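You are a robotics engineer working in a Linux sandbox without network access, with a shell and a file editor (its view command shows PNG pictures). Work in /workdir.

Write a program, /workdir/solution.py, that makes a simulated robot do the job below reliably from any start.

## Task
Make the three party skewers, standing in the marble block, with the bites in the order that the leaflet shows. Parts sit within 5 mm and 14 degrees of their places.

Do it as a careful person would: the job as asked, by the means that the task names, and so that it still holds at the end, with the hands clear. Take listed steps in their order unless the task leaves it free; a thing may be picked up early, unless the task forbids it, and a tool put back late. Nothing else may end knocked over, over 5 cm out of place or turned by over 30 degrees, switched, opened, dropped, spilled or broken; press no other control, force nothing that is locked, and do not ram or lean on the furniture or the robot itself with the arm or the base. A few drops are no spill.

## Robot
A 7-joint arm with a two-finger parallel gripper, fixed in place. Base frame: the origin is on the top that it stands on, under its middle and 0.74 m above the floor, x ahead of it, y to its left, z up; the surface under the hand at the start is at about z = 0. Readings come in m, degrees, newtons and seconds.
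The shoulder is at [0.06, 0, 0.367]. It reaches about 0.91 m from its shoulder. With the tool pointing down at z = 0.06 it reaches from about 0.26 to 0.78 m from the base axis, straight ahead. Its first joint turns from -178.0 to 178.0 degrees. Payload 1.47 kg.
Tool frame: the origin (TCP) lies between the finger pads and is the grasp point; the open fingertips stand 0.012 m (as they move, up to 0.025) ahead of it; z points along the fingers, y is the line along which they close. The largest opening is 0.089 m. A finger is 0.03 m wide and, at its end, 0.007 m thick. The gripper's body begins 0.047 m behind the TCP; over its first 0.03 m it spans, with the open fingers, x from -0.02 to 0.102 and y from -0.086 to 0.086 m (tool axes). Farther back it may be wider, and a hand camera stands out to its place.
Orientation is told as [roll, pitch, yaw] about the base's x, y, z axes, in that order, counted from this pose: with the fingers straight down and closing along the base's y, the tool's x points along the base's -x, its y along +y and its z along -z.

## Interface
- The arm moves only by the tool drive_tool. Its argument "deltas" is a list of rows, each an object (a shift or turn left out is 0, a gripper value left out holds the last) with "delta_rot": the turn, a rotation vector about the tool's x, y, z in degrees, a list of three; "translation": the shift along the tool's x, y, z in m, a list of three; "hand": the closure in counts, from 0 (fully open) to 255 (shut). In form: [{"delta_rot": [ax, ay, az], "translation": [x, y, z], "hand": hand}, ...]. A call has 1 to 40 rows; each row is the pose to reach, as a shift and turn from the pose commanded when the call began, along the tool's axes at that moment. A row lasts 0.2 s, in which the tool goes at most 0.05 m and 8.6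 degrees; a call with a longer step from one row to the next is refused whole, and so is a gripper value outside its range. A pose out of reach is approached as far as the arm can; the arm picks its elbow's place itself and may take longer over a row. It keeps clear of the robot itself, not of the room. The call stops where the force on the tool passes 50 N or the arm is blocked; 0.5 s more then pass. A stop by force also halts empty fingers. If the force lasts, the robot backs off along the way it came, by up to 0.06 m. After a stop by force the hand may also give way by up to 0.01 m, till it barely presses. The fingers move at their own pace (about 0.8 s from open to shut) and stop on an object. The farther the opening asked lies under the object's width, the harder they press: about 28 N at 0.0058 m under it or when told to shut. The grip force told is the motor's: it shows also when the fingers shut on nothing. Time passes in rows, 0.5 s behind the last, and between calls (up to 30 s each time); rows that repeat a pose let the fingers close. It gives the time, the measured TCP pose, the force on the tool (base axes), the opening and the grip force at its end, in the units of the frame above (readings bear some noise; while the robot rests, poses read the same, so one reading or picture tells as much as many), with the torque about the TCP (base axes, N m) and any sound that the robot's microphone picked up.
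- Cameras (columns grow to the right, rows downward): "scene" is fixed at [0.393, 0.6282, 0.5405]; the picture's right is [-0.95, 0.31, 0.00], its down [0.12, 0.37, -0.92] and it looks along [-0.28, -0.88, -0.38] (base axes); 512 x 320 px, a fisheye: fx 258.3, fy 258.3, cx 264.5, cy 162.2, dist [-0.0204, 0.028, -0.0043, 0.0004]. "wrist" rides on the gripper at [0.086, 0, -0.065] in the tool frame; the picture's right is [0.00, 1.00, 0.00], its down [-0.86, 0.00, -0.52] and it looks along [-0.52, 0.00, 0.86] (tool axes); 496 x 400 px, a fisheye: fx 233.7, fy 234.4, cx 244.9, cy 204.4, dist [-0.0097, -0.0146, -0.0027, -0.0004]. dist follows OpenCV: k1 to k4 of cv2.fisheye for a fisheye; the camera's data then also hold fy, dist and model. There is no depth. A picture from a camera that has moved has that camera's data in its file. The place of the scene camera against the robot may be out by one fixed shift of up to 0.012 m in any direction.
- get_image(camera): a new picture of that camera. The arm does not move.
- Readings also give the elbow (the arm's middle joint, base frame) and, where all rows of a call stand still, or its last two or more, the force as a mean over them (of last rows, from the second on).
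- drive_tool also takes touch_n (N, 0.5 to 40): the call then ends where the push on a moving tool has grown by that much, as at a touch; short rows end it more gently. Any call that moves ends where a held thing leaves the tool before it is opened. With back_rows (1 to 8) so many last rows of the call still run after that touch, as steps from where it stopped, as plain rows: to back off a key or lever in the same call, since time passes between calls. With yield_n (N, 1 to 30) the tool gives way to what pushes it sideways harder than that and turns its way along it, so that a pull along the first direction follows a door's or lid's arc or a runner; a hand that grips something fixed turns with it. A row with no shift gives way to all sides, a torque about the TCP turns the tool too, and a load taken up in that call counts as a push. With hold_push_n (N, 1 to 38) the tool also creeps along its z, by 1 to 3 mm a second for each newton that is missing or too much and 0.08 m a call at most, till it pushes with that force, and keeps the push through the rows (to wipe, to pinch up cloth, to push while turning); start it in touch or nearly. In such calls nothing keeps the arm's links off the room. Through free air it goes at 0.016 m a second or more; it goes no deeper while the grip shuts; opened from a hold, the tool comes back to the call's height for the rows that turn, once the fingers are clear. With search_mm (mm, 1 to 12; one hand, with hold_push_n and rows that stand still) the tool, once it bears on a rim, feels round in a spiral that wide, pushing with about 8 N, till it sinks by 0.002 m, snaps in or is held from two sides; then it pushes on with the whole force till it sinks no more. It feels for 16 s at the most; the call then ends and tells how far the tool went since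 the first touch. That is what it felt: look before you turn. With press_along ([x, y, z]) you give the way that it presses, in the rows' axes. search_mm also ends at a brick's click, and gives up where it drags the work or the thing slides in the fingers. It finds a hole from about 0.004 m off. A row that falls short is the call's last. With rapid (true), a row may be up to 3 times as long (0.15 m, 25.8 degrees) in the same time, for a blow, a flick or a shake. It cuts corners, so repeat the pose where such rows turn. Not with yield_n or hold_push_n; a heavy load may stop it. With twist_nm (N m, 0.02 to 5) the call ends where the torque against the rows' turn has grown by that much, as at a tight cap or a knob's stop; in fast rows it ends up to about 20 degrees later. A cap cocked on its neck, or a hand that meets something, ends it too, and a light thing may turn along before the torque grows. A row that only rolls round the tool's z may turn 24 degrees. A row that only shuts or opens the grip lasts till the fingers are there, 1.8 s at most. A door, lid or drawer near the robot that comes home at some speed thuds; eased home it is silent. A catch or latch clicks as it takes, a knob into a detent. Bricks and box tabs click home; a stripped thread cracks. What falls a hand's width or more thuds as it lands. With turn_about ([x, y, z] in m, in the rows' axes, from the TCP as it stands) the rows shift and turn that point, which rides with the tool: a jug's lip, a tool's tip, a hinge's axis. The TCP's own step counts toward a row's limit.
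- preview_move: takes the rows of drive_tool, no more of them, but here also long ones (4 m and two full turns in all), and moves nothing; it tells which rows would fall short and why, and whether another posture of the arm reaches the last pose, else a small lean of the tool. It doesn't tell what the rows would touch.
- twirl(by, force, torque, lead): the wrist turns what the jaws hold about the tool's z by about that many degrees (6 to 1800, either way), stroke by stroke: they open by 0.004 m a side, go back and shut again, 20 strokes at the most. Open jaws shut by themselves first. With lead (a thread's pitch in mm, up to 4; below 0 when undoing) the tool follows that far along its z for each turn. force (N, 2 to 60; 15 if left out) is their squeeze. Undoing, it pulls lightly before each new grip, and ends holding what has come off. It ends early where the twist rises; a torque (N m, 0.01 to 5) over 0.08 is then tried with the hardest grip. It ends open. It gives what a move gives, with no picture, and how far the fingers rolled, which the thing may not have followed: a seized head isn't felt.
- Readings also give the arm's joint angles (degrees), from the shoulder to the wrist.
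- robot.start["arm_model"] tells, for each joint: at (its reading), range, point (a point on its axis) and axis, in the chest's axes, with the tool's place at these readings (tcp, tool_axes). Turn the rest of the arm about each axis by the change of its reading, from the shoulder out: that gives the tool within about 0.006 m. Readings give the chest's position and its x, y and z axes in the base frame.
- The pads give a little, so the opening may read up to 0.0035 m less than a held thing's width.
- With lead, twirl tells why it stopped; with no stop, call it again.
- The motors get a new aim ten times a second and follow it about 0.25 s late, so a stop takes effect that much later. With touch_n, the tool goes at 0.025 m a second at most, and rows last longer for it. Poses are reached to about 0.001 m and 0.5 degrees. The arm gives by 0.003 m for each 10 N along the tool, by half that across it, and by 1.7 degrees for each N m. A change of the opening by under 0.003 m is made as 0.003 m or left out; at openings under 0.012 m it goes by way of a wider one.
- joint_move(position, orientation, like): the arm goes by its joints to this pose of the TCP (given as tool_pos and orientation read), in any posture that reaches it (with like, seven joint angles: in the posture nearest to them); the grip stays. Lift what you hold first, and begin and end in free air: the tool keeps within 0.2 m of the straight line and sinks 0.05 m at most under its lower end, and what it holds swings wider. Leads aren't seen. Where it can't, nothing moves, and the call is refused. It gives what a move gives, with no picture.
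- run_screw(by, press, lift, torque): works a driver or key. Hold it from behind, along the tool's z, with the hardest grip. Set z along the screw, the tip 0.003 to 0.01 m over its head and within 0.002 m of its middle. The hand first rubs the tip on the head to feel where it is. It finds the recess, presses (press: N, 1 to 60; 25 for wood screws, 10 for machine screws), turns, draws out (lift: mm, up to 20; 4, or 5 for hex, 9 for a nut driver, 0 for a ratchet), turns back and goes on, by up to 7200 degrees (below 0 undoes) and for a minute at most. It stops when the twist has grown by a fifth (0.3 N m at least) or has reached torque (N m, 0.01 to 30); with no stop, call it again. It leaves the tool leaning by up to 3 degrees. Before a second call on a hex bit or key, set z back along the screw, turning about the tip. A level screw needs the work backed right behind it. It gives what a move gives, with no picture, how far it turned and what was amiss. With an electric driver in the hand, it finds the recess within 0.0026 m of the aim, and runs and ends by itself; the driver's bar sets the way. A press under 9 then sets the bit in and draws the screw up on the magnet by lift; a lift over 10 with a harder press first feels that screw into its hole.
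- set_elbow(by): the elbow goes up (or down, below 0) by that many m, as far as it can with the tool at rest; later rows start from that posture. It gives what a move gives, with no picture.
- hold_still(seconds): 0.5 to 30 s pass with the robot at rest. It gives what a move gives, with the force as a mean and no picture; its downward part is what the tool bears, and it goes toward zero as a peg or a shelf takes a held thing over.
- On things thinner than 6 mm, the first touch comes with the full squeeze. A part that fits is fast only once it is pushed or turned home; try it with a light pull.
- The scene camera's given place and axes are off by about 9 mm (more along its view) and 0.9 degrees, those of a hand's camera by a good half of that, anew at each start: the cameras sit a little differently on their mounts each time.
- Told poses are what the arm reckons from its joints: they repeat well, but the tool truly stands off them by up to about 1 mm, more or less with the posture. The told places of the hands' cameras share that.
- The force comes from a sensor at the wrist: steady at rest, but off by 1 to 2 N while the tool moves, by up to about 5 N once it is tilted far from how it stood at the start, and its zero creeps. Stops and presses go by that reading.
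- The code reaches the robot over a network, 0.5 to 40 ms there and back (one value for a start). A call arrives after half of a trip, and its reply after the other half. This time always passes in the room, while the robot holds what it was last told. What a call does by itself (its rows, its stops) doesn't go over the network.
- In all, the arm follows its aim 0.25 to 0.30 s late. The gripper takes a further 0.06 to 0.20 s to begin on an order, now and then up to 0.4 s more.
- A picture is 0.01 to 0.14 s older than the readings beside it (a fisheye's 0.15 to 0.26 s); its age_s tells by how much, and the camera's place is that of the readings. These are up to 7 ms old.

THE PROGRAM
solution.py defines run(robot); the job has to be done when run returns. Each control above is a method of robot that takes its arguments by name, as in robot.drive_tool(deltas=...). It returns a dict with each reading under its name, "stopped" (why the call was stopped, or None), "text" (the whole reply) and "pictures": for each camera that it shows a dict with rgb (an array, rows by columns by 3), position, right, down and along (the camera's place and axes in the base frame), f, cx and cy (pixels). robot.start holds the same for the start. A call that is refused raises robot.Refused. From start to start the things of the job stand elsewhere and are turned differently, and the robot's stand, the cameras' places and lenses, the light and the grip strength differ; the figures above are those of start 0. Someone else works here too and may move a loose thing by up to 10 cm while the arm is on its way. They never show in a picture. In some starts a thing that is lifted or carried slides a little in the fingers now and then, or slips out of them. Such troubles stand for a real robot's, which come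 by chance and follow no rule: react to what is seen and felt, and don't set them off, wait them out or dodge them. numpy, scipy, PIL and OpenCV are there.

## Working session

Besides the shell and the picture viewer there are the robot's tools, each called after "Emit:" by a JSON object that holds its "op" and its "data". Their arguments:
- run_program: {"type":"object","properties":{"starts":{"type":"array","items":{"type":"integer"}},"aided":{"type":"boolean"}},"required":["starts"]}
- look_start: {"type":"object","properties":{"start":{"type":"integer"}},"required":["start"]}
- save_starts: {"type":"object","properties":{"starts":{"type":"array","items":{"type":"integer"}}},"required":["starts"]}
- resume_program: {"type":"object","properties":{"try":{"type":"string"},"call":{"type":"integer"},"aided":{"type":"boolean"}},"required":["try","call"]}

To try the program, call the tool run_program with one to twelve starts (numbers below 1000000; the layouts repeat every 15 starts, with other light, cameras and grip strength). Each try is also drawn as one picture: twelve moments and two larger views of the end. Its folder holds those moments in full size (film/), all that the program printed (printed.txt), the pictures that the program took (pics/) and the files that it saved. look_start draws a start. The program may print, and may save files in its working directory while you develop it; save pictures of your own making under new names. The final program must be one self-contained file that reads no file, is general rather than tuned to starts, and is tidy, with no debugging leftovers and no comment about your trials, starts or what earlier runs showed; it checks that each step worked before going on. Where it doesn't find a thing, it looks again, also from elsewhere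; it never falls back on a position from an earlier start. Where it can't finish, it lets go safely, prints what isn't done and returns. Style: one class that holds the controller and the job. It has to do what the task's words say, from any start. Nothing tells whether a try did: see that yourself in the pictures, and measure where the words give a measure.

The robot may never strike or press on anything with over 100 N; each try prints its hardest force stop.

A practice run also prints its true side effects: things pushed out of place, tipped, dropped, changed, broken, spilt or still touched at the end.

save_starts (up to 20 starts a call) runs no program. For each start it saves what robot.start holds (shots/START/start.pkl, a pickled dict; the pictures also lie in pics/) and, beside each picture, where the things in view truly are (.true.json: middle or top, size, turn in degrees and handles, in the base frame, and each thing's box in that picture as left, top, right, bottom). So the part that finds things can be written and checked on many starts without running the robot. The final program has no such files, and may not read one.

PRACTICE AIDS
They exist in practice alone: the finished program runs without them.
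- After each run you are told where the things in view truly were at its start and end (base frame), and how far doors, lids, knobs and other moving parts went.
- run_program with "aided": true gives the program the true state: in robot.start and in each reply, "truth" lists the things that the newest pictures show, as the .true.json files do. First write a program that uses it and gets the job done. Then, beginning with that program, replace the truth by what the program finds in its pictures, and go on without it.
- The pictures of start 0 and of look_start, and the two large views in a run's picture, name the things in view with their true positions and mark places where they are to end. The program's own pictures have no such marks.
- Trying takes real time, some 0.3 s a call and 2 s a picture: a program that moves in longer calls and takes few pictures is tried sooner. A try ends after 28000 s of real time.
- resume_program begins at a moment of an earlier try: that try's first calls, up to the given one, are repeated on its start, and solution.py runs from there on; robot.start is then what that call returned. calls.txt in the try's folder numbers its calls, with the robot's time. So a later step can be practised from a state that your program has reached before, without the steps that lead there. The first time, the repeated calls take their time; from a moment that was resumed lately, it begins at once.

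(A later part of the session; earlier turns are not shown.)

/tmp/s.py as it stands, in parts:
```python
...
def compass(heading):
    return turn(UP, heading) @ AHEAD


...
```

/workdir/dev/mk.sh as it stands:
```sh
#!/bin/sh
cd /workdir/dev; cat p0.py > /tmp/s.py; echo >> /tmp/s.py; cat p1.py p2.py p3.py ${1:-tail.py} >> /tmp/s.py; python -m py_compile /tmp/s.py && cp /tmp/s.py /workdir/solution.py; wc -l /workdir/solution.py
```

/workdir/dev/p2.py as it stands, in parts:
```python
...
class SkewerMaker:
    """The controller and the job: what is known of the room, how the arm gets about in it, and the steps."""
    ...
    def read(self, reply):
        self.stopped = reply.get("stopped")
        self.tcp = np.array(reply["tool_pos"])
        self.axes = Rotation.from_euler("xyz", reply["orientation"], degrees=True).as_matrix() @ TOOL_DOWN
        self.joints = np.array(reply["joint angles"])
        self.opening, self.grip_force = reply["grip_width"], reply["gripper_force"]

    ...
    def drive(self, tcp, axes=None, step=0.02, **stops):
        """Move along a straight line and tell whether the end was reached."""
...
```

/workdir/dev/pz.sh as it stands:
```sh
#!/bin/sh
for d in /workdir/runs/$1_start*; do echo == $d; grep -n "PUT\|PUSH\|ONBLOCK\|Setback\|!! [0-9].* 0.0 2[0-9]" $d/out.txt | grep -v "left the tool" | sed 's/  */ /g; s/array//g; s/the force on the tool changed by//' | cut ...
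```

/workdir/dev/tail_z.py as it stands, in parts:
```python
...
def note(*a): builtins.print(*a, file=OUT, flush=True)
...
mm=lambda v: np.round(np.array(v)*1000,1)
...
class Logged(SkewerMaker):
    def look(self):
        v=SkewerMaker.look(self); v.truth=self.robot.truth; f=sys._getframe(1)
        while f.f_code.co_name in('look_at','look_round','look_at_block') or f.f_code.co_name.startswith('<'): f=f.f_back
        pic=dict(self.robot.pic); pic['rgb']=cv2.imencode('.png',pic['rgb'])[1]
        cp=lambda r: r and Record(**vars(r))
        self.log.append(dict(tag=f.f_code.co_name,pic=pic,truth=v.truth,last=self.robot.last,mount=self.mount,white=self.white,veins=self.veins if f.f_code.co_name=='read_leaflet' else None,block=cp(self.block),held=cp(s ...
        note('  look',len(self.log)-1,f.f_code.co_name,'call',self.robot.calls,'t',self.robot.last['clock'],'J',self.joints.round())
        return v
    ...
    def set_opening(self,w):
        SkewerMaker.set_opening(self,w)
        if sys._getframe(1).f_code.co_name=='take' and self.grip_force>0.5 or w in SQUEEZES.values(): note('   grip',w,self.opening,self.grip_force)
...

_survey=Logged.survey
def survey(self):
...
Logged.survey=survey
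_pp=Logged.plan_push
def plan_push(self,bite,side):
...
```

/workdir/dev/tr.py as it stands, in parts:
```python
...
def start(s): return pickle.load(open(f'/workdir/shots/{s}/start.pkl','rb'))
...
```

Emit:
{"op": "run_program", "data": {"starts": [8,27,41,44], "aided": true}}

```text
start 8: the program ran to its end; ended at 796 s after 526 calls; force stops 0; side effects: none; picture: runs/048_start8/film.png
truly, at the start (base frame, m): marble block middle [0.286, 0.146, 0.016], turned -114.0 degrees; party pick middle [0.362, 0.495, 0.074], turned -84.0 degrees; cucumber chunk middle [0.2, 0.416, 0.012], turned -84.0 degrees; mozzarella pearl middle [0.241, -0.127, 0.015], turned -85.0 degrees; pierced tomato middle [0.247, -0.193, 0.016], turned -85.0 degrees; queen olive middle [0.235, -0.061, 0.015], turned -85.0 degrees; party pick middle [0.368, 0.435, 0.074], turned -84.0 degrees; salami chunk middle [0.207, 0.351, 0.012], turned -84.0 degrees; cheddar cube middle [0.192, 0.482, 0.014], turned -84.0 degrees; cucumber chunk middle [0.291, 0.36, 0.012], turned -84.0 degrees; pierced tomato middle [0.325, -0.053, 0.016], turned -85.0 degrees; party pick middle [0.375, 0.376, 0.074], turned -84.0 degrees; cheddar cube middle [0.284, 0.426, 0.014], turned -84.0 degrees; salami chunk middle [0.277, 0.492, 0.012], turned -84.0 degrees; mozzarella pearl middle [0.336, -0.185, 0.015], turned -85.0 degrees; queen olive middle [0.331, -0.119, 0.015], turned -85.0 degrees
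truly, at the end (base frame, m): marble block middle [0.286, 0.146, 0.016], turned -114.0 degrees; party pick middle [0.258, 0.082, 0.078], turned -63.0 degrees; cucumber chunk middle [0.285, 0.146, 0.092], turned -106.0 degrees; mozzarella pearl middle [0.314, 0.21, 0.075], turned -20.0 degrees; pierced tomato middle [0.286, 0.146, 0.112], turned -35.0 degrees; queen olive middle [0.314, 0.21, 0.12], turned -46.0 degrees; party pick middle [0.286, 0.146, 0.078], turned -62.0 degrees; salami chunk middle [0.285, 0.146, 0.056], turned 7.0 degrees; cheddar cube middle [0.285, 0.146, 0.074], turned -113.0 degrees; cucumber chunk middle [0.314, 0.21, 0.056], turned -48.0 degrees; pierced tomato middle [0.314, 0.21, 0.098], turned -15.0 degrees; cheddar cube middle [0.258, 0.081, 0.058], turned 156.0 degrees; salami chunk middle [0.257, 0.082, 0.076], turned 131.0 degrees; mozzarella pearl middle [0.258, 0.082, 0.095], turned -33.0 degrees; queen olive middle [0.258, 0.082, 0.117], turned -33.0 degrees; party skewers leaflet middle [0.556, 0.147, 0.133], turned -92.0 degrees
Setback: the salami lay too close to the skewers
Setback: the cheddar lay too close to the skewers
Skewer 1: cucumber, mozzarella, tomato, olive
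Skewer 2: salami, cheddar, cucumber, tomato
Skewer 3: cheddar, salami, mozzarella, olive

start 27: the program ran to its end; ended at 796 s after 536 calls; force stops 0; side effects: none; picture: runs/048_start27/film.png
truly, at the start (base frame, m): marble block middle [0.279, -0.334, 0.016], turned -102.0 degrees; party pick middle [0.401, -0.035, 0.074], turned -90.0 degrees; cucumber chunk middle [0.231, -0.095, 0.012], turned -90.0 degrees; mozzarella pearl middle [0.243, -0.626, 0.015], turned -85.0 degrees; queen olive middle [0.237, -0.56, 0.015], turned -85.0 degrees; party pick middle [0.401, -0.095, 0.074], turned -90.0 degrees; salami chunk middle [0.231, -0.161, 0.012], turned -90.0 degrees; cheddar cube middle [0.231, -0.029, 0.014], turned -90.0 degrees; cucumber chunk middle [0.316, -0.161, 0.012], turned -90.0 degrees; pierced tomato middle [0.327, -0.552, 0.016], turned -85.0 degrees; party pick middle [0.401, -0.155, 0.074], turned -90.0 degrees; cheddar cube middle [0.316, -0.095, 0.014], turned -90.0 degrees; salami chunk middle [0.316, -0.029, 0.012], turned -90.0 degrees; mozzarella pearl middle [0.338, -0.684, 0.015], turned -85.0 degrees; queen olive middle [0.333, -0.618, 0.015], turned -85.0 degrees; pick tray middle [0.301, -0.095, 0.009], turned -90.0 degrees
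truly, at the end (base frame, m): marble block middle [0.279, -0.334, 0.016], turned -102.0 degrees; party pick middle [0.264, -0.402, 0.078], turned -119.0 degrees; cucumber chunk middle [0.279, -0.333, 0.092], turned -73.0 degrees; mozzarella pearl middle [0.293, -0.265, 0.075], turned 172.0 degrees; pierced tomato middle [0.28, -0.334, 0.112], turned 174.0 degrees; queen olive middle [0.294, -0.265, 0.12], turned 172.0 degrees; party pick middle [0.279, -0.334, 0.078], turned -159.0 degrees; salami chunk middle [0.279, -0.334, 0.056], turned 67.0 degrees; cheddar cube middle [0.278, -0.333, 0.074], turned -102.0 degrees; cucumber chunk middle [0.293, -0.265, 0.056], turned -132.0 degrees; pierced tomato middle [0.293, -0.265, 0.098], turned -155.0 degrees; cheddar cube middle [0.265, -0.402, 0.058], turned 169.0 degrees; salami chunk middle [0.264, -0.402, 0.076], turned -26.0 degrees; mozzarella pearl middle [0.265, -0.402, 0.095], turned 174.0 degrees; queen olive middle [0.264, -0.403, 0.117], turned -124.0 degrees; pick tray middle [0.301, -0.095, 0.009], turned -90.0 degrees
Setback: the cheddar lay too close to the skewers
Setback: the cheddar has to be taken another way
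Skewer 1: cucumber, mozzarella, tomato, olive
Skewer 2: salami, cheddar, cucumber, tomato
Skewer 3: cheddar, salami, mozzarella, olive

start 41: the program ran to its end; ended at 807 s after 538 calls; force stops 0; side effects: none; picture: runs/048_start41/film.png
truly, at the start (base frame, m): marble block middle [0.472, -0.086, 0.016], turned -57.0 degrees; party pick middle [0.309, 0.223, 0.074], turned -40.0 degrees; cucumber chunk middle [0.246, 0.054, 0.012], turned -40.0 degrees; mozzarella pearl middle [0.644, -0.282, 0.015], turned -45.0 degrees; pierced tomato middle [0.691, -0.329, 0.016], turned -45.0 degrees; queen olive middle [0.598, -0.235, 0.015], turned -45.0 degrees; party pick middle [0.355, 0.185, 0.074], turned -40.0 degrees; salami chunk middle [0.296, 0.012, 0.012], turned -40.0 degrees; cheddar cube middle [0.195, 0.097, 0.014], turned -40.0 degrees; cucumber chunk middle [0.351, 0.077, 0.012], turned -40.0 degrees; pierced tomato middle [0.661, -0.172, 0.016], turned -45.0 degrees; party pick middle [0.401, 0.146, 0.074], turned -40.0 degrees; cheddar cube middle [0.3, 0.119, 0.014], turned -40.0 degrees; salami chunk middle [0.25, 0.162, 0.012], turned -40.0 degrees; mozzarella pearl middle [0.754, -0.265, 0.015], turned -45.0 degrees; queen olive middle [0.708, -0.219, 0.015], turned -45.0 degrees
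truly, at the end (base frame, m): marble block middle [0.472, -0.086, 0.016], turned -57.0 degrees; party pick middle [0.51, -0.144, 0.078], turned -113.0 degrees; cucumber chunk middle [0.472, -0.087, 0.092], turned -22.0 degrees; mozzarella pearl middle [0.433, -0.028, 0.075], turned -61.0 degrees; pierced tomato middle [0.472, -0.086, 0.112], turned -146.0 degrees; queen olive middle [0.433, -0.028, 0.12], turned -86.0 degrees; party pick middle [0.472, -0.086, 0.078], turned -111.0 degrees; salami chunk middle [0.471, -0.086, 0.056], turned 119.0 degrees; cheddar cube middle [0.471, -0.087, 0.074], turned 33.0 degrees; cucumber chunk middle [0.432, -0.028, 0.056], turned 24.0 degrees; pierced tomato middle [0.434, -0.028, 0.098], turned -115.0 degrees; cheddar cube middle [0.51, -0.145, 0.058], turned -58.0 degrees; salami chunk middle [0.51, -0.144, 0.076], turned -150.0 degrees; mozzarella pearl middle [0.511, -0.144, 0.095], turned -142.0 degrees; queen olive middle [0.511, -0.144, 0.117], turned -79.0 degrees; pick tray middle [0.291, 0.108, 0.009], turned -40.0 degrees
Setback: the mozzarella is not where it was
Setback: the salami lay too close to the skewers
Setback: the mozzarella lay too close to the skewers
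Skewer 1: cucumber, mozzarella, tomato, olive
Skewer 2: salami, cheddar, cucumber, tomato
Skewer 3: cheddar, salami, mozzarella, olive

start 44: the program ran to its end; ended at 814 s after 547 calls; force stops 0; side effects: none; picture: runs/048_start44/film.png
truly, at the start (base frame, m): marble block middle [0.46, -0.087, 0.016], turned -59.0 degrees; party pick middle [0.323, 0.221, 0.074], turned -48.0 degrees; cucumber chunk middle [0.238, 0.062, 0.012], turned -48.0 degrees; mozzarella pearl middle [0.629, -0.293, 0.015], turned -52.0 degrees; pierced tomato middle [0.67, -0.345, 0.016], turned -52.0 degrees; queen olive middle [0.589, -0.241, 0.015], turned -52.0 degrees; party pick middle [0.364, 0.176, 0.074], turned -48.0 degrees; salami chunk middle [0.283, 0.013, 0.012], turned -48.0 degrees; cheddar cube middle [0.194, 0.11, 0.014], turned -48.0 degrees; cucumber chunk middle [0.345, 0.07, 0.012], turned -48.0 degrees; pierced tomato middle [0.66, -0.186, 0.016], turned -52.0 degrees; party pick middle [0.404, 0.132, 0.074], turned -48.0 degrees; cheddar cube middle [0.301, 0.119, 0.014], turned -48.0 degrees; salami chunk middle [0.256, 0.168, 0.012], turned -48.0 degrees; mozzarella pearl middle [0.741, -0.29, 0.015], turned -52.0 degrees; queen olive middle [0.701, -0.238, 0.015], turned -52.0 degrees
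truly, at the end (base frame, m): marble block middle [0.46, -0.087, 0.016], turned -59.0 degrees; party pick middle [0.496, -0.147, 0.078], turned -148.0 degrees; cucumber chunk middle [0.46, -0.087, 0.092], turned -37.0 degrees; mozzarella pearl middle [0.425, -0.027, 0.075], turned -111.0 degrees; pierced tomato middle [0.461, -0.087, 0.112], turned -157.0 degrees; queen olive middle [0.425, -0.027, 0.12], turned -112.0 degrees; party pick middle [0.46, -0.087, 0.078], turned -114.0 degrees; salami chunk middle [0.46, -0.087, 0.056], turned 30.0 degrees; cheddar cube middle [0.46, -0.088, 0.074], turned 31.0 degrees; cucumber chunk middle [0.424, -0.027, 0.056], turned -114.0 degrees; pierced tomato middle [0.425, -0.027, 0.098], turned -126.0 degrees; cheddar cube middle [0.496, -0.148, 0.058], turned 31.0 degrees; salami chunk middle [0.497, -0.147, 0.076], turned -135.0 degrees; mozzarella pearl middle [0.496, -0.148, 0.095], turned -140.0 degrees; queen olive middle [0.496, -0.148, 0.117], turned -96.0 degrees; pick tray middle [0.29, 0.109, 0.009], turned -48.0 degrees
Setback: the cucumber lay too close to the skewers
Setback: the cheddar lay too close to the skewers
Skewer 1: cucumber, mozzarella, tomato, olive
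Skewer 2: salami, cheddar, cucumber, tomato
Skewer 3: cheddar, salami, mozzarella, olive
```

```bash
cd /workdir/dev; ./pz.sh 048; grep -h "grip 0.02[0-9]* 0.03\|SET DOWN" ../runs/048*/out.txt | head -30
```

```text
== /workdir/runs/048_start27
42: PUT cheddar -33 -10 [ 0.2751 -0.3 0.042 ]
54: PUT salami 23 -16 [ 0.258 -0.3533 0.04 ]
140: ONBLOCK salami [ 23.1 -16.2 40. ]
158: ONBLOCK cheddar [-32.7 -9.4 42. ]
160: PUSH cheddar [-32.7 -9.4 42. ] (([-0. , 47.9, 0. ]), 'rise', ([ 0., -30., 52.]), 38)
161: PUSH cheddar [-32.7 -9.4 42. ] (([ -0. , -29.1, 0. ]), 'rise', ([-0., 30., 52.]), 23)
168:>> Setback: the cheddar lay too close to the skewers
172: ONBLOCK cheddar [-32.9 -29.9 42. ]
182:>> Setback: the cheddar has to be taken another way
== /workdir/runs/048_start41
44: PUT salami -47 -13 [ 0.4353 -0.055 0.04 ]
54:>> Setback: the mozzarella is not where it was
71: PUT mozzarella 34 5 [ 0.4956 -0.1115 0.043 ]
156: ONBLOCK salami [-45.9 -13.7 40. ]
158: PUSH salami [-45.9 -13.7 40. ] (([ 0. , 52.2, 0. ]), 'rise', ([ 0., -30., 52.]), 40)
159: PUSH salami [-45.9 -13.7 40. ] (([ -0. , -24.8, 0. ]), 'rise', ([-0., 30., 52.]), 21)
166:>> Setback: the salami lay too close to the skewers
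170: ONBLOCK salami [-48.4 -29.4 40. ]
205: ONBLOCK mozzarella [34.4 5.4 43. ]
207: PUSH mozzarella [34.4 5.4 43. ] (([-0. , 33.1, 0. ]), 'rise', ([ 0., -30., 52.]), 29)
208: PUSH mozzarella [34.4 5.4 43. ] (([ 0. , -43.9, 0. ]), 'rise', ([-0., 30., 52.]), 32)
215:>> Setback: the mozzarella lay too close to the skewers
219: ONBLOCK mozzarella [33.4 30.3 43. ]
== /workdir/runs/048_start44
44: PUT cheddar -36 15 [ 0.4547 -0.0497 0.042 ]
57: PUT cucumber 38 -11 [ 0.4704 -0.1265 0.04 ]
131: ONBLOCK cucumber [ 38.5 -10.6 40. ]
133: PUSH cucumber [ 38.5 -10.6 40. ] (([ 0. , 49.1, 0. ]), 'rise', ([ -0., -30., 52.]), 38)
134: PUSH cucumber [ 38.5 -10.6 40. ] (([ -0. , -27.9, 0. ]), 'rise', ([ 0., 30., 52.]), 23)
141:>> Setback: the cucumber lay too close to the skewers
145: ONBLOCK cucumber [ 40. -28.7 40. ]
180: ONBLOCK cheddar [-36.4 14.1 42. ]
182: PUSH cheddar [-36.4 14.1 42. ] (([ 0. , 24.4, 0. ]), 'rise', ([ -0., -30., 52.]), 25)
183: PUSH cheddar [-36.4 14.1 42. ] (([ 0. , -52.6, 0. ]), 'rise', ([ 0., 30., 52.]), 36)
190: !! 264 418.5 stopped in row 7:  a [-30.2, -0.1, 120.8] [0.02, -0.07, -0.02] [] [0.4323, -0.0637, 0.0609] [-0.6, -0.2, 0.1] 0.0 22.0
191:>> Setback: the cheddar lay too close to the skewers
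195: ONBLOCK cheddar [-36.1 24.4 42. ]
== /workdir/runs/048_start8
48: PUT cheddar -37 17 [0.3156 0.1736 0.042 ]
60: PUT salami 40 5 [0.2741 0.1083 0.04 ]
147: ONBLOCK salami [38.2 3.9 40. ]
149: PUSH salami [38.2 3.9 40. ] None
150: PUSH salami [38.2 3.9 40. ] (([ 0. , -42.4, 0. ]), 'rise', ([-0. , 35.3, 48.5]), 31)
156:>> Setback: the salami lay too close to the skewers
160: ONBLOCK salami [ 40. -29.8 40. ]
178: ONBLOCK cheddar [-38. 16. 42.]
180: PUSH cheddar [-38. 16. 42.] (([ 0. , 22.5, 0. ]), 'rise', ([ 0. , -35.3, 48.5]), 22)
181: PUSH cheddar [-38. 16. 42.] (([ 0. , -54.5, 0. ]), 'rise', ([-0. , 35.3, 48.5]), 37)
188:>> Setback: the cheddar lay too close to the skewers
192: ONBLOCK cheddar [-37.7 30.8 42. ]
  SET DOWN
   grip 0.0267 0.03 7.4
  SET DOWN
   grip 0.0292 0.032 7.1
   grip 0.0267 0.03 8.3
  SET DOWN
   grip 0.0267 0.03 7.7
   grip 0.0292 0.0308 4.8
  SET DOWN
  SET DOWN
   grip 0.0292 0.0303 3.0
   grip 0.0292 0.0313 6.2
  SET DOWN
   grip 0.0292 0.0317 6.8
  SET DOWN
   grip 0.0292 0.0304 3.9
  SET DOWN
  SET DOWN
   grip 0.0292 0.0316 5.8
   grip 0.0292 0.0316 5.8
```

```bash
cd /workdir/dev; for i in 0 1 2 3; do cp p$i.py old/p${i}_048.py; done; python - <<'EOF'
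t=open('tail_z.py').read()
a=t.index('_survey=Logged.survey'); b=t.index('_pp=Logged.plan_push')
new='''_hover=Logged.hover
DROPS={}
def hover(self,slot):
    r=_hover(self,slot)
    if not DROPS:
        DROPS['rnd']=rnd=np.random.default_rng(int(self.robot.start['pictures']['wrist']['rgb'].astype(int).sum())); DROPS['at']=set(rnd.choice(12,4,replace=False).tolist())
    rnd=DROPS['rnd']; n=(len(self.skewers[slot])-1)*3+slot
    if self.held.kind!='pick' and n in DROPS['at']:
        DROPS['at'].remove(n); off=compass(rnd.uniform(0,360))*rnd.uniform(0.004,0.03)
        self.drive(self.aim+off); note('  PUT drop',self.held.kind,slot,mm(off@self.block.frame))
        sq=self.held.squeeze; SkewerMaker.set_opening(self,self.opening+0.008); SkewerMaker.set_opening(self,sq); self.look()
    return r
Logged.hover=hover
'''
open('tail_w.py','w').write(t[:a]+new+t[b:])
EOF
./mk.sh tail_w.py
```

```text
1769 /workdir/solution.py
```

Emit:
{"op": "run_program", "data": {"starts": [30,33,35,36,37,40], "aided": true}}

```text
start 30: the program ran to its end; ended at 1059 s after 759 calls; force stops 0; side effects: none; picture: runs/049_start30/film.png
truly, at the start (base frame, m): marble block middle [0.284, 0.358, 0.016], turned -101.0 degrees; party pick middle [0.389, 0.677, 0.074], turned -88.0 degrees; cucumber chunk middle [0.221, 0.612, 0.012], turned -88.0 degrees; mozzarella pearl middle [0.25, 0.082, 0.015], turned -89.0 degrees; pierced tomato middle [0.251, 0.016, 0.016], turned -89.0 degrees; queen olive middle [0.249, 0.148, 0.015], turned -89.0 degrees; party pick middle [0.391, 0.617, 0.074], turned -88.0 degrees; salami chunk middle [0.223, 0.546, 0.012], turned -88.0 degrees; cheddar cube middle [0.219, 0.677, 0.014], turned -88.0 degrees; cucumber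 chunk middle [0.308, 0.548, 0.012], turned -88.0 degrees; pierced tomato middle [0.339, 0.149, 0.016], turned -89.0 degrees; party pick middle [0.393, 0.557, 0.074], turned -88.0 degrees; cheddar cube middle [0.306, 0.614, 0.014], turned -88.0 degrees; salami chunk middle [0.304, 0.68, 0.012], turned -88.0 degrees; mozzarella pearl middle [0.341, 0.017, 0.015], turned -89.0 degrees; queen olive middle [0.34, 0.083, 0.015], turned -89.0 degrees
truly, at the end (base frame, m): marble block middle [0.284, 0.358, 0.016], turned -101.0 degrees; party pick middle [0.271, 0.289, 0.078], turned 7.0 degrees; cucumber chunk middle [0.283, 0.358, 0.092], turned -82.0 degrees; mozzarella pearl middle [0.297, 0.426, 0.075], turned -123.0 degrees; pierced tomato middle [0.284, 0.357, 0.112], turned -26.0 degrees; queen olive middle [0.297, 0.426, 0.12], turned -145.0 degrees; party pick middle [0.284, 0.358, 0.078], turned -159.0 degrees; salami chunk middle [0.284, 0.358, 0.056], turned 7.0 degrees; cheddar cube middle [0.284, 0.357, 0.074], turned -11.0 degrees; cucumber chunk middle [0.296, 0.427, 0.056], turned 37.0 degrees; pierced tomato middle [0.298, 0.426, 0.098], turned -175.0 degrees; cheddar cube middle [0.272, 0.289, 0.058], turned -11.0 degrees; salami chunk middle [0.271, 0.289, 0.076], turned -25.0 degrees; mozzarella pearl middle [0.271, 0.288, 0.095], turned -138.0 degrees; queen olive middle [0.27, 0.289, 0.117], turned -168.0 degrees; pick tray middle [0.291, 0.614, 0.009], turned -88.0 degrees
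Setback: the cucumber is not where it was
Setback: the cheddar is not in the fingers
Setback: the cheddar is not on its seat
Setback: the mozzarella is not in the fingers
Setback: the mozzarella is not on its seat
Setback: the mozzarella is not in the fingers
Setback: the mozzarella is not on its seat
Setback: the olive is not in the fingers
Setback: the olive is not on its seat
Skewer 1: cucumber, mozzarella, tomato, olive
Skewer 2: salami, cheddar, cucumber, tomato
Skewer 3: cheddar, salami, mozzarella, olive

start 33: the program ran to its end; ended at 1274 s after 820 calls; force stops 0; side effects: none; picture: runs/049_start33/film.png
truly, at the start (base frame, m): marble block middle [0.439, 0.076, 0.016], turned -141.0 degrees; party pick middle [0.74, 0.205, 0.074], turned -145.0 degrees; cucumber chunk middle [0.594, 0.31, 0.012], turned -145.0 degrees; mozzarella pearl middle [0.249, -0.095, 0.015], turned -134.0 degrees; pierced tomato middle [0.202, -0.142, 0.016], turned -134.0 degrees; queen olive middle [0.295, -0.047, 0.015], turned -134.0 degrees; party pick middle [0.69, 0.17, 0.074], turned -145.0 degrees; salami chunk middle [0.539, 0.273, 0.012], turned -145.0 degrees; cheddar cube middle [0.648, 0.348, 0.014], turned -145.0 degrees; cucumber chunk middle [0.588, 0.203, 0.012], turned -145.0 degrees; pierced tomato middle [0.359, -0.11, 0.016], turned -134.0 degrees; party pick middle [0.641, 0.136, 0.074], turned -145.0 degrees; cheddar cube middle [0.642, 0.24, 0.014], turned -145.0 degrees; salami chunk middle [0.696, 0.278, 0.012], turned -145.0 degrees; mozzarella pearl middle [0.267, -0.205, 0.015], turned -134.0 degrees; queen olive middle [0.313, -0.158, 0.015], turned -134.0 degrees
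truly, at the end (base frame, m): marble block middle [0.44, 0.076, 0.016], turned -141.0 degrees; party pick middle [0.385, 0.032, 0.078], turned -46.0 degrees; cucumber chunk middle [0.439, 0.077, 0.092], turned -158.0 degrees; mozzarella pearl middle [0.494, 0.121, 0.075], turned 160.0 degrees; pierced tomato middle [0.439, 0.076, 0.112], turned 61.0 degrees; queen olive middle [0.493, 0.122, 0.12], turned 175.0 degrees; party pick middle [0.439, 0.077, 0.078], turned -88.0 degrees; salami chunk middle [0.439, 0.076, 0.056], turned -44.0 degrees; cheddar cube middle [0.439, 0.076, 0.074], turned -49.0 degrees; cucumber chunk middle [0.494, 0.121, 0.056], turned 6.0 degrees; pierced tomato middle [0.494, 0.122, 0.098], turned 145.0 degrees; cheddar cube middle [0.385, 0.032, 0.058], turned -50.0 degrees; salami chunk middle [0.385, 0.032, 0.076], turned -60.0 degrees; mozzarella pearl middle [0.385, 0.033, 0.095], turned 136.0 degrees; queen olive middle [0.386, 0.032, 0.117], turned -74.0 degrees; pick tray middle [0.633, 0.253, 0.009], turned -145.0 degrees
Setback: the cucumber is not in the fingers
Setback: the cucumber is not on its seat
Setback: the cucumber lay too close to the skewers
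Setback: the mozzarella is not where it was
Setback: the mozzarella is not where it was
Setback: the cucumber is not in the fingers
Setback: the cucumber is not on its seat
Setback: the mozzarella is not in the fingers
Setback: the mozzarella is not on its seat
Setback: the tomato is not in the fingers
Setback: the tomato is not on its seat
Setback: the tomato has to be taken another way
Skewer 1: cucumber, mozzarella, tomato, olive
Skewer 2: salami, cheddar, cucumber, tomato
Skewer 3: cheddar, salami, mozzarella, olive

start 35: the program ran to its end; ended at 1414 s after 989 calls; force stops 0; side effects: none; picture: runs/049_start35/film.png
truly, at the start (base frame, m): marble block middle [0.471, -0.07, 0.016], turned -44.0 degrees; party pick middle [0.317, 0.216, 0.074], turned -41.0 degrees; cucumber chunk middle [0.249, 0.049, 0.012], turned -41.0 degrees; mozzarella pearl middle [0.636, -0.289, 0.015], turned -42.0 degrees; pierced tomato middle [0.685, -0.333, 0.016], turned -42.0 degrees; queen olive middle [0.587, -0.245, 0.015], turned -42.0 degrees; party pick middle [0.362, 0.177, 0.074], turned -41.0 degrees; salami chunk middle [0.298, 0.006, 0.012], turned -41.0 degrees; cheddar cube middle [0.2, 0.093, 0.014], turned -41.0 degrees; cucumber chunk middle [0.355, 0.069, 0.012], turned -41.0 degrees; pierced tomato middle [0.648, -0.178, 0.016], turned -42.0 degrees; party pick middle [0.407, 0.137, 0.074], turned -41.0 degrees; cheddar cube middle [0.305, 0.113, 0.014], turned -41.0 degrees; salami chunk middle [0.256, 0.157, 0.012], turned -41.0 degrees; mozzarella pearl middle [0.746, -0.266, 0.015], turned -42.0 degrees; queen olive middle [0.697, -0.222, 0.015], turned -42.0 degrees
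truly, at the end (base frame, m): marble block middle [0.471, -0.07, 0.016], turned -44.0 degrees; cucumber chunk middle [0.47, -0.069, 0.092], turned -11.0 degrees; mozzarella pearl middle [0.42, -0.021, 0.075], turned -137.0 degrees; pierced tomato middle [0.47, -0.07, 0.112], turned 21.0 degrees; queen olive middle [0.421, -0.021, 0.12], turned -6.0 degrees; party pick middle [0.471, -0.07, 0.078], turned -114.0 degrees; salami chunk middle [0.471, -0.07, 0.056], turned 42.0 degrees; cheddar cube middle [0.47, -0.07, 0.074], turned 47.0 degrees; cucumber chunk middle [0.421, -0.021, 0.056], turned -66.0 degrees; pierced tomato middle [0.42, -0.021, 0.098], turned -95.0 degrees; cheddar cube middle [0.521, -0.117, 0.058], turned 50.0 degrees; salami chunk middle [0.522, -0.118, 0.076], turned 131.0 degrees; mozzarella pearl middle [0.522, -0.119, 0.095], turned -145.0 degrees; queen olive middle [0.52, -0.118, 0.117], turned -66.0 degrees; pick tray middle [0.295, 0.102, 0.009], turned -41.0 degrees; bite tray middle [0.667, -0.256, 0.006], turned -42.0 degrees
Setback: the pick does not go in
Setback: the salami is not in the fingers
Setback: the salami is not on its seat
Setback: the salami lay too close to the skewers
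Setback: the salami lay too close to the skewers
Setback: the salami has to be taken another way
Setback: the salami is not in the fingers
Setback: the salami is not on its seat
Setback: the olive is not in the fingers
Setback: the olive is not on its seat
Setback: the tomato is not in the fingers
Setback: the tomato is not on its seat
Skewer 1: cucumber, mozzarella, tomato, olive
Skewer 2: salami, cheddar, cucumber, tomato
Skewer 3: cheddar, salami, mozzarella, olive

start 36: the program ran to its end; ended at 2183 s after 1383 calls; force stops 0; side effects: none; picture: runs/049_start36/film.png
truly, at the start (base frame, m): marble block middle [0.456, 0.28, 0.016], turned -7.0 degrees; party pick middle [0.141, 0.394, 0.074], turned 2.0 degrees; cucumber chunk middle [0.206, 0.225, 0.012], turned 2.0 degrees; mozzarella pearl middle [0.701, 0.241, 0.015], turned -3.0 degrees; pierced tomato middle [0.767, 0.237, 0.016], turned -3.0 degrees; queen olive middle [0.635, 0.244, 0.015], turned -3.0 degrees; party pick middle [0.201, 0.395, 0.074], turned 2.0 degrees; salami chunk middle [0.272, 0.227, 0.012], turned 2.0 degrees; cheddar cube middle [0.14, 0.224, 0.014], turned 2.0 degrees; cucumber chunk middle [0.27, 0.312, 0.012], turned 2.0 degrees; pierced tomato middle [0.64, 0.334, 0.016], turned -3.0 degrees; party pick middle [0.261, 0.397, 0.074], turned 2.0 degrees; cheddar cube middle [0.204, 0.31, 0.014], turned 2.0 degrees; salami chunk middle [0.138, 0.309, 0.012], turned 2.0 degrees; mozzarella pearl middle [0.772, 0.327, 0.015], turned -3.0 degrees; queen olive middle [0.706, 0.33, 0.015], turned -3.0 degrees
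truly, at the end (base frame, m): marble block middle [0.456, 0.28, 0.016], turned -7.0 degrees; party pick middle [0.525, 0.272, 0.078], turned -57.0 degrees; cucumber chunk middle [0.456, 0.28, 0.092], turned -21.0 degrees; mozzarella pearl middle [0.387, 0.288, 0.075], turned -56.0 degrees; pierced tomato middle [0.456, 0.28, 0.112], turned -99.0 degrees; queen olive middle [0.386, 0.288, 0.12], turned -39.0 degrees; party pick middle [0.456, 0.28, 0.078], turned -63.0 degrees; salami chunk middle [0.456, 0.279, 0.056], turned -31.0 degrees; cheddar cube middle [0.456, 0.28, 0.074], turned -97.0 degrees; cucumber chunk middle [0.386, 0.288, 0.056], turned -178.0 degrees; pierced tomato middle [0.386, 0.287, 0.098], turned -69.0 degrees; cheddar cube middle [0.525, 0.273, 0.058], turned 90.0 degrees; salami chunk middle [0.205, 0.325, 0.018], turned 11.0 degrees; mozzarella pearl middle [0.772, 0.327, 0.015], turned -3.0 degrees; queen olive middle [0.706, 0.33, 0.015], turned -3.0 degrees; pick tray middle [0.204, 0.295, 0.009], turned 2.0 degrees
Setback: the cucumber is not in the fingers
Setback: the cucumber is not on its seat
Setback: the salami is not in the fingers
Setback: the salami is not in the fingers
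Setback: the salami is not on its seat
Setback: the salami lay too close to the skewers
Setback: the salami lay too close to the skewers
Setback: the salami lay too close to the skewers
Setback: the salami has to be taken another way
Setback: the cheddar is not in the fingers
Setback: the cheddar is not on its seat
Setback: the salami is not in the fingers
Setback: the salami is not on its seat
Setback: the fingers touched something on the way to the salami
Setback: the fingers touched something on the way to the salami
Setback: the fingers touched something on the way to the salami
Setback: the fingers touched something on the way to the salami
Setback: the fingers touched something on the way to the salami
Setback: the fingers touched something on the way to the salami
Setback: the fingers touched something on the way to the salami
Setback: the fingers touched something on the way to the salami
Setback: the fingers touched something on the way to the salami
Setback: the salami has to be taken another way
Skewer 1: cucumber, mozzarella, tomato, olive
Skewer 2: salami, cheddar, cucumber, tomato
Skewer 3: not done, it lacks salami, mozzarella, olive

start 37: the program ran to its end; ended at 1161 s after 810 calls; force stops 0; side effects: none; picture: runs/049_start37/film.png
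truly, at the start (base frame, m): marble block middle [0.422, -0.053, 0.016], turned -43.0 degrees; party pick middle [0.295, 0.265, 0.074], turned -43.0 degrees; cucumber chunk middle [0.222, 0.1, 0.012], turned -43.0 degrees; mozzarella pearl middle [0.609, -0.247, 0.015], turned -45.0 degrees; pierced tomato middle [0.655, -0.293, 0.016], turned -45.0 degrees; queen olive middle [0.562, -0.2, 0.015], turned -45.0 degrees; party pick middle [0.338, 0.224, 0.074], turned -43.0 degrees; salami chunk middle [0.27, 0.055, 0.012], turned -43.0 degrees; cheddar cube middle [0.174, 0.146, 0.014], turned -43.0 degrees; cucumber chunk middle [0.328, 0.117, 0.012], turned -43.0 degrees; pierced tomato middle [0.626, -0.136, 0.016], turned -45.0 degrees; party pick middle [0.382, 0.183, 0.074], turned -43.0 degrees; cheddar cube middle [0.28, 0.162, 0.014], turned -43.0 degrees; salami chunk middle [0.232, 0.207, 0.012], turned -43.0 degrees; mozzarella pearl middle [0.719, -0.23, 0.015], turned -45.0 degrees; queen olive middle [0.672, -0.183, 0.015], turned -45.0 degrees
truly, at the end (base frame, m): marble block middle [0.422, -0.053, 0.016], turned -43.0 degrees; cucumber chunk middle [0.421, -0.054, 0.092], turned -26.0 degrees; mozzarella pearl middle [0.371, -0.005, 0.075], turned -144.0 degrees; pierced tomato middle [0.371, -0.006, 0.098], turned -103.0 degrees; queen olive middle [0.371, -0.005, 0.12], turned -146.0 degrees; party pick middle [0.422, -0.054, 0.078], turned -101.0 degrees; salami chunk middle [0.421, -0.053, 0.056], turned 6.0 degrees; cheddar cube middle [0.421, -0.053, 0.074], turned -44.0 degrees; cucumber chunk middle [0.37, -0.005, 0.056], turned 47.0 degrees; pierced tomato middle [0.422, -0.053, 0.112], turned 69.0 degrees; cheddar cube middle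 [0.473, -0.101, 0.058], turned -59.0 degrees; salami chunk middle [0.473, -0.102, 0.076], turned -80.0 degrees; mozzarella pearl middle [0.472, -0.101, 0.095], turned -148.0 degrees; queen olive middle [0.472, -0.102, 0.117], turned 40.0 degrees; party skewers leaflet middle [0.636, 0.139, 0.133], turned -44.0 degrees; pick tray middle [0.27, 0.151, 0.009], turned -43.0 degrees
Setback: the mozzarella is not in the fingers
Setback: the salami is not in the fingers
Setback: the salami is not on its seat
Setback: the salami lay too close to the skewers
Setback: the salami has to be taken another way
Setback: the tomato is not in the fingers
Setback: the tomato is not on its seat
Setback: the olive is not in the fingers
Setback: the olive is not on its seat
Skewer 1: cucumber, mozzarella, tomato, olive
Skewer 2: salami, cheddar, cucumber, tomato
Skewer 3: cheddar, salami, mozzarella, olive

start 40: the program ran to its end; ended at 1620 s after 1117 calls; force stops 0; side effects: none; picture: runs/049_start40/film.png
truly, at the start (base frame, m): marble block middle [0.437, -0.067, 0.016], turned -51.0 degrees; party pick middle [0.301, 0.238, 0.074], turned -48.0 degrees; cucumber chunk middle [0.214, 0.08, 0.012], turned -48.0 degrees; mozzarella pearl middle [0.61, -0.267, 0.015], turned -46.0 degrees; pierced tomato middle [0.656, -0.315, 0.016], turned -46.0 degrees; queen olive middle [0.565, -0.219, 0.015], turned -46.0 degrees; party pick middle [0.341, 0.193, 0.074], turned -48.0 degrees; salami chunk middle [0.258, 0.031, 0.012], turned -48.0 degrees; cheddar cube middle [0.17, 0.129, 0.014], turned -48.0 degrees; cucumber chunk middle [0.322, 0.088, 0.012], turned -48.0 degrees; pierced tomato middle [0.63, -0.157, 0.016], turned -46.0 degrees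; party pick middle [0.381, 0.149, 0.074], turned -48.0 degrees; cheddar cube middle [0.278, 0.137, 0.014], turned -48.0 degrees; salami chunk middle [0.234, 0.186, 0.012], turned -48.0 degrees; mozzarella pearl middle [0.721, -0.253, 0.015], turned -46.0 degrees; queen olive middle [0.675, -0.205, 0.015], turned -46.0 degrees
truly, at the end (base frame, m): marble block middle [0.437, -0.067, 0.016], turned -51.0 degrees; party pick middle [0.481, -0.121, 0.078], turned -70.0 degrees; cucumber chunk middle [0.436, -0.067, 0.092], turned -38.0 degrees; mozzarella pearl middle [0.392, -0.013, 0.075], turned -143.0 degrees; pierced tomato middle [0.437, -0.068, 0.112], turned 106.0 degrees; queen olive middle [0.393, -0.013, 0.12], turned -82.0 degrees; party pick middle [0.437, -0.067, 0.078], turned -132.0 degrees; salami chunk middle [0.436, -0.067, 0.056], turned 57.0 degrees; cheddar cube middle [0.436, -0.067, 0.074], turned -50.0 degrees; cucumber chunk middle [0.392, -0.013, 0.056], turned 22.0 degrees; pierced tomato middle [0.393, -0.013, 0.098], turned -110.0 degrees; cheddar cube middle [0.481, -0.121, 0.058], turned 132.0 degrees; salami chunk middle [0.481, -0.122, 0.076], turned -120.0 degrees; mozzarella pearl middle [0.481, -0.122, 0.095], turned -146.0 degrees; queen olive middle [0.481, -0.121, 0.117], turned -133.0 degrees; party skewers leaflet middle [0.647, 0.139, 0.133], turned -41.0 degrees
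Setback: the pick does not go in
Setback: the cheddar is not in the fingers
Setback: the cheddar is not on its seat
Setback: the cheddar is not in the fingers
Setback: the cheddar is not on its seat
Setback: the cheddar is not in the fingers
Setback: the tomato is not in the fingers
Setback: the tomato is not on its seat
Setback: the tomato lay too close to the skewers
Setback: the tomato has to be taken another way
Setback: the olive is not in the fingers
Setback: the olive is not on its seat
Skewer 1: cucumber, mozzarella, tomato, olive
Skewer 2: salami, cheddar, cucumber, tomato
Skewer 3: cheddar, salami, mozzarella, olive
```

```bash
cd /workdir/dev; ls; wc -l p*.py; cat mk.sh; ./pz.sh 049 60
```

```text
a1.py
a2.py
base.py
brief.py
cal0.npy
cal1.py
cam.py
col1.py
ds.py
e1.py
e2.py
e3.py
e4.py
ed.py
final_031.py
final_044.py
kin.py
lg.py
m1.py
m2.py
mk.sh
mont.py
old
p0.py
p1.py
p2.py
p3.py
pack.py
pm.py
pz.sh
rep.py
rep2.py
t1.py
t2.py
t3.py
t_al.py
t_al2.py
t_al3.py
t_al4.py
t_att.py
t_bite.py
t_block.py
t_bs.py
t_bs2.py
t_cal.py
t_chk.py
t_chk2.py
t_col.py
t_col2.py
t_cov.py
t_det.py
t_drop0.py
t_drop1.py
t_fp.py
t_leaf0.py
t_leaf1.py
t_leaf2.py
t_ln.py
t_map.py
t_mod.py
t_near.py
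t_near2.py
t_pg.py
t_pk.py
t_pk2.py
t_pk3.py
t_pl.py
t_plan.py
t_push.py
t_push2.py
t_s.py
t_s2.py
t_s3.py
t_s4.py
t_show.py
t_slide.py
t_slide2.py
t_st.py
t_tray.py
t_v.py
t_x.py
t_yaw.py
t_yaw2.py
tail.py
tail_dev.py
tail_w.py
tail_x.py
tail_y.py
tail_z.py
tr.py
vv.py
x_cap.py
x_drop.py
x_slip.py
x_slow.py
  184 p0.py
  481 p1.py
  418 p2.py
  576 p3.py
    6 pack.py
    8 pm.py
 1673 total
#!/bin/sh
cd /workdir/dev; cat p0.py > /tmp/s.py; echo >> /tmp/s.py; cat p1.py p2.py p3.py ${1:-tail.py} >> /tmp/s.py; python -m py_compile /tmp/s.py && cp /tmp/s.py /workdir/solution.py; wc -l /workdir/solution.py
== /workdir/runs/049_start30
102:>> Setback: the cucumber is not where it was
154: PUT drop cheddar 2 [-6. 14.1 0. ]
156:>> Setback: the cheddar is not in the fingers
166:>> Setback: the cheddar is not on its seat
209: PUT drop mozzarella 0 [-0.3 19.6 0. ]
211:>> Setback: the mozzarella is not in the fingers
221:>> Setback: the mozzarella is not on its seat
332: PUT drop mozzarella 2 [-4.4 -3.1 0. ]
333:>> Setback: the mozzarella is not in the fingers
343:>> Setback: the mozzarella is not on its seat
418: PUT drop olive 2 [-12.2 2.1 0. ]
420:>> Setback: the olive is not in the fingers
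430:>> Setback: the olive is not on its seat
== /workdir/runs/049_start33
105: PUT drop cucumber 0 [26. 14.2 0. ]
107:>> Setback: the cucumber is not in the fingers
117:>> Setback: the cucumber is not on its seat
123: ONBLOCK cucumber [-45.1 13.5 40. ]
125: PUSH cucumber [-45.1 13.5 40. ] (([ 0., 25., 0.]), 'rise', ([ 0., -30., 52.]), 26)
126: PUSH cucumber [-45.1 13.5 40. ] (([ -0., -52., 0.]), 'rise', ([-0., 30., 52.]), 37)
133:>> Setback: the cucumber lay too close to the skewers
171: ONBLOCK cucumber [-44.3 30. 40. ]
225:>> Setback: the mozzarella is not where it was
231:>> Setback: the mozzarella is not where it was
316: PUT drop cucumber 1 [-4.8 15.4 0. ]
318:>> Setback: the cucumber is not in the fingers
328:>> Setback: the cucumber is not on its seat
364: PUT drop mozzarella 2 [ 7.4 -3. 0. ]
365:>> Setback: the mozzarella is not in the fingers
375:>> Setback: the mozzarella is not on its seat
435: PUT drop tomato 1 [ 22.7 -15.6 0. ]
436:>> Setback: the tomato is not in the fingers
446:>> Setback: the tomato is not on its seat
471:>> Setback: the tomato has to be taken another way
== /workdir/runs/049_start35
98:>> Setback: the pick does not go in
167: PUT drop salami 1 [-9.2 -2.5 0. ]
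168:>> Setback: the salami is not in the fingers
178:>> Setback: the salami is not on its seat
194: ONBLOCK salami [-35.6 6.5 44.5]
196: PUSH salami [-35.6 6.5 44.5] (([-0., 32., 0.]), 'rise', ([ 0., -30., 52.]), 30)
197: PUSH salami [-35.6 6.5 44.5] (([ -0., -45., 0.]), 'rise', ([-0., 30., 52.]), 33)
205:>> Setback: the salami lay too close to the skewers
246: ONBLOCK salami [-34.8 20.8 45.4]
248: PUSH salami [-34.8 20.8 45.4] (([-0. , 17.7, 0. ]), 'rise', ([ 0., -30., 52.]), 22)
249: PUSH salami [-34.8 20.8 45.4] (([ 0. , -59.3, 0. ]), 'rise', ([-0. , 35.3, 48.5]), 42)
257:>> Setback: the salami lay too close to the skewers
265: ONBLOCK salami [-34.7 29. 45.2]
275:>> Setback: the salami has to be taken another way
371: PUT drop salami 2 [15.4 1.3 0. ]
373:>> Setback: the salami is not in the fingers
383:>> Setback: the salami is not on its seat
471: PUT drop olive 0 [5.4 1.4 0. ]
473:>> Setback: the olive is not in the fingers
483:>> Setback: the olive is not on its seat
530: PUT drop tomato 1 [20.5 6.9 0. ]
531:>> Setback: the tomato is not in the fingers
541:>> Setback: the tomato is not on its seat
== /workdir/runs/049_start36
106: PUT drop cucumber 0 [ -2.7 -12.3 0. ]
108:>> Setback: the cucumber is not in the fingers
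118:>> Setback: the cucumber is not on its seat
134: ONBLOCK cucumber [-78.8 -20.9 46.6]
161:>> Setback: the salami is not in the fingers
181: PUT drop salami 1 [-7.4 12.1 0. ]
183:>> Setback: the salami is not in the fingers
193:>> Setback: the salami is not on its seat
253: ONBLOCK salami [-38.2 2.4 45.5]
255: PUSH salami [-38.2 2.4 45.5] (([-0. , 36.1, 0. ]), 'rise', ([ 0., -30., 52.]), 32)
256: PUSH salami [-38.2 2.4 45.5] (([ 0. , -40.9, 0. ]), 'rise', ([-0., 30., 52.]), 33)
263: !! 389 588.2 stopped in row 5:  a [-30.0, -0.3, 173.3] [-0.03, -0.05, -0.05] [] [0.4187, 0.2524, 0.0602] [-0.3, 0.2, 0.0] 0.0 21.1
264:>> Setback: the salami lay too close to the skewers
272: ONBLOCK salami [-37.8 4.9 45.7]
274: PUSH salami [-37.8 4.9 45.7] (([ 0. , 33.6, 0. ]), 'rise', ([ 0., -30., 52.]), 32)
275: PUSH salami [-37.8 4.9 45.7] (([ -0. , -43.4, 0. ]), 'rise', ([-0. , 35.3, 48.5]), 35)
282: !! 422 644.7 stopped in row 6:  a [-30.1, 0.0, 173.5] [-0.06, 0.0, -0.02] [] [0.4193, 0.2571, 0.0604] [0.1, 0.2, 0.2] 0.0 20.7
283:>> Setback: the salami lay too close to the skewers
291: ONBLOCK salami [-37.4 10.8 45.3]
293: PUSH salami [-37.4 10.8 45.3] (([ 0. , 27.7, 0. ]), 'rise', ([ 0. , -35.3, 48.5]), 32)
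294: PUSH salami [-37.4 10.8 45.3] (([ -0. , -49.3, 0. ]), 'rise', ([-0., 30., 52.]), 38)
301:>> Setback: the salami lay too close to the skewers
309: ONBLOCK salami [-37.8 29.1 45.5]
319:>> Setback: the salami has to be taken another way
452: PUT drop cheddar 1 [-19.4 -17.5 0. ]
454:>> Setback: the cheddar is not in the fingers
464:>> Setback: the cheddar is not on its seat
511: PUT drop salami 2 [ 4.3 -25.9 0. ]
512:>> Setback: the salami is not in the fingers
522:>> Setback: the salami is not on its seat
556:>> Setback: the fingers touched something on the way to the salami
610:>> Setback: the fingers touched something on the way to the salami
621:>> Setback: the fingers touched something on the way to the salami
632:>> Setback: the fingers touched something on the way to the salami
642:>> Setback: the fingers touched something on the way to the salami
703:>> Setback: the fingers touched something on the way to the salami
714:>> Setback: the fingers touched something on the way to the salami
725:>> Setback: the fingers touched something on the way to the salami
735:>> Setback: the fingers touched something on the way to the salami
781:>> Setback: the salami has to be taken another way
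== /workdir/runs/049_start37
155: PUT drop mozzarella 0 [-3.5 -2.8 0. ]
156:>> Setback: the mozzarella is not in the fingers
191: PUT drop salami 2 [-6.5 1.6 0. ]
192:>> Setback: the salami is not in the fingers
202:>> Setback: the salami is not on its seat
218: ONBLOCK salami [29.3 11.5 45. ]
220: PUSH salami [29.3 11.5 45. ] (([-0., 27., 0.]), 'rise', ([ -0. , -35.3, 48.5]), 28)
221: PUSH salami [29.3 11.5 45. ] (([ 0., -50., 0.]), 'rise', ([ 0., 30., 52.]), 35)
228:>> Setback: the salami lay too close to the skewers
265: ONBLOCK salami [30.8 30. 45.3]
275:>> Setback: the salami has to be taken another way
320: PUT drop tomato 0 [ 9.9 -7.5 0. ]
322:>> Setback: the tomato is not in the fingers
332:>> Setback: the tomato is not on its seat
446: PUT drop olive 2 [3.2 3.6 0. ]
448:>> Setback: the olive is not in the fingers
458:>> Setback: the olive is not on its seat
== /workdir/runs/049_start40
78:>> Setback: the pick does not go in
192: PUT drop cheddar 2 [-1.7 -6.7 0. ]
193:>> Setback: the cheddar is not in the fingers
203:>> Setback: the cheddar is not on its seat
266: PUT drop cheddar 1 [ 5.7 -1.2 0. ]
268:>> Setback: the cheddar is not in the fingers
278:>> Setback: the cheddar is not on its seat
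295: ONBLOCK cheddar [50.4 28.9 43.7]
305:>> Setback: the cheddar is not in the fingers
466: PUT drop tomato 1 [ 9.6 -2. 0. ]
468:>> Setback: the tomato is not in the fingers
478:>> Setback: the tomato is not on its seat
494: ONBLOCK tomato [41.4 0.5 43.7]
496: PUSH tomato [41.4 0.5 43.7] (([-0., 38., 0.]), 'rise', ([ 0., -30., 52.]), 33)
497: PUSH tomato [41.4 0.5 43.7] (([ 0., -39., 0.]), 'rise', ([-0., 30., 52.]), 30)
504:>> Setback: the tomato lay too close to the skewers
534: ONBLOCK tomato [ 44.9 -30. 44.3]
544:>> Setback: the tomato has to be taken another way
582: PUT drop olive 2 [ 3.4 -6.7 0. ]
584:>> Setback: the olive is not in the fingers
594:>> Setback: the olive is not on its seat
610: ONBLOCK olive [ 88.7 -19.1 42. ]
```

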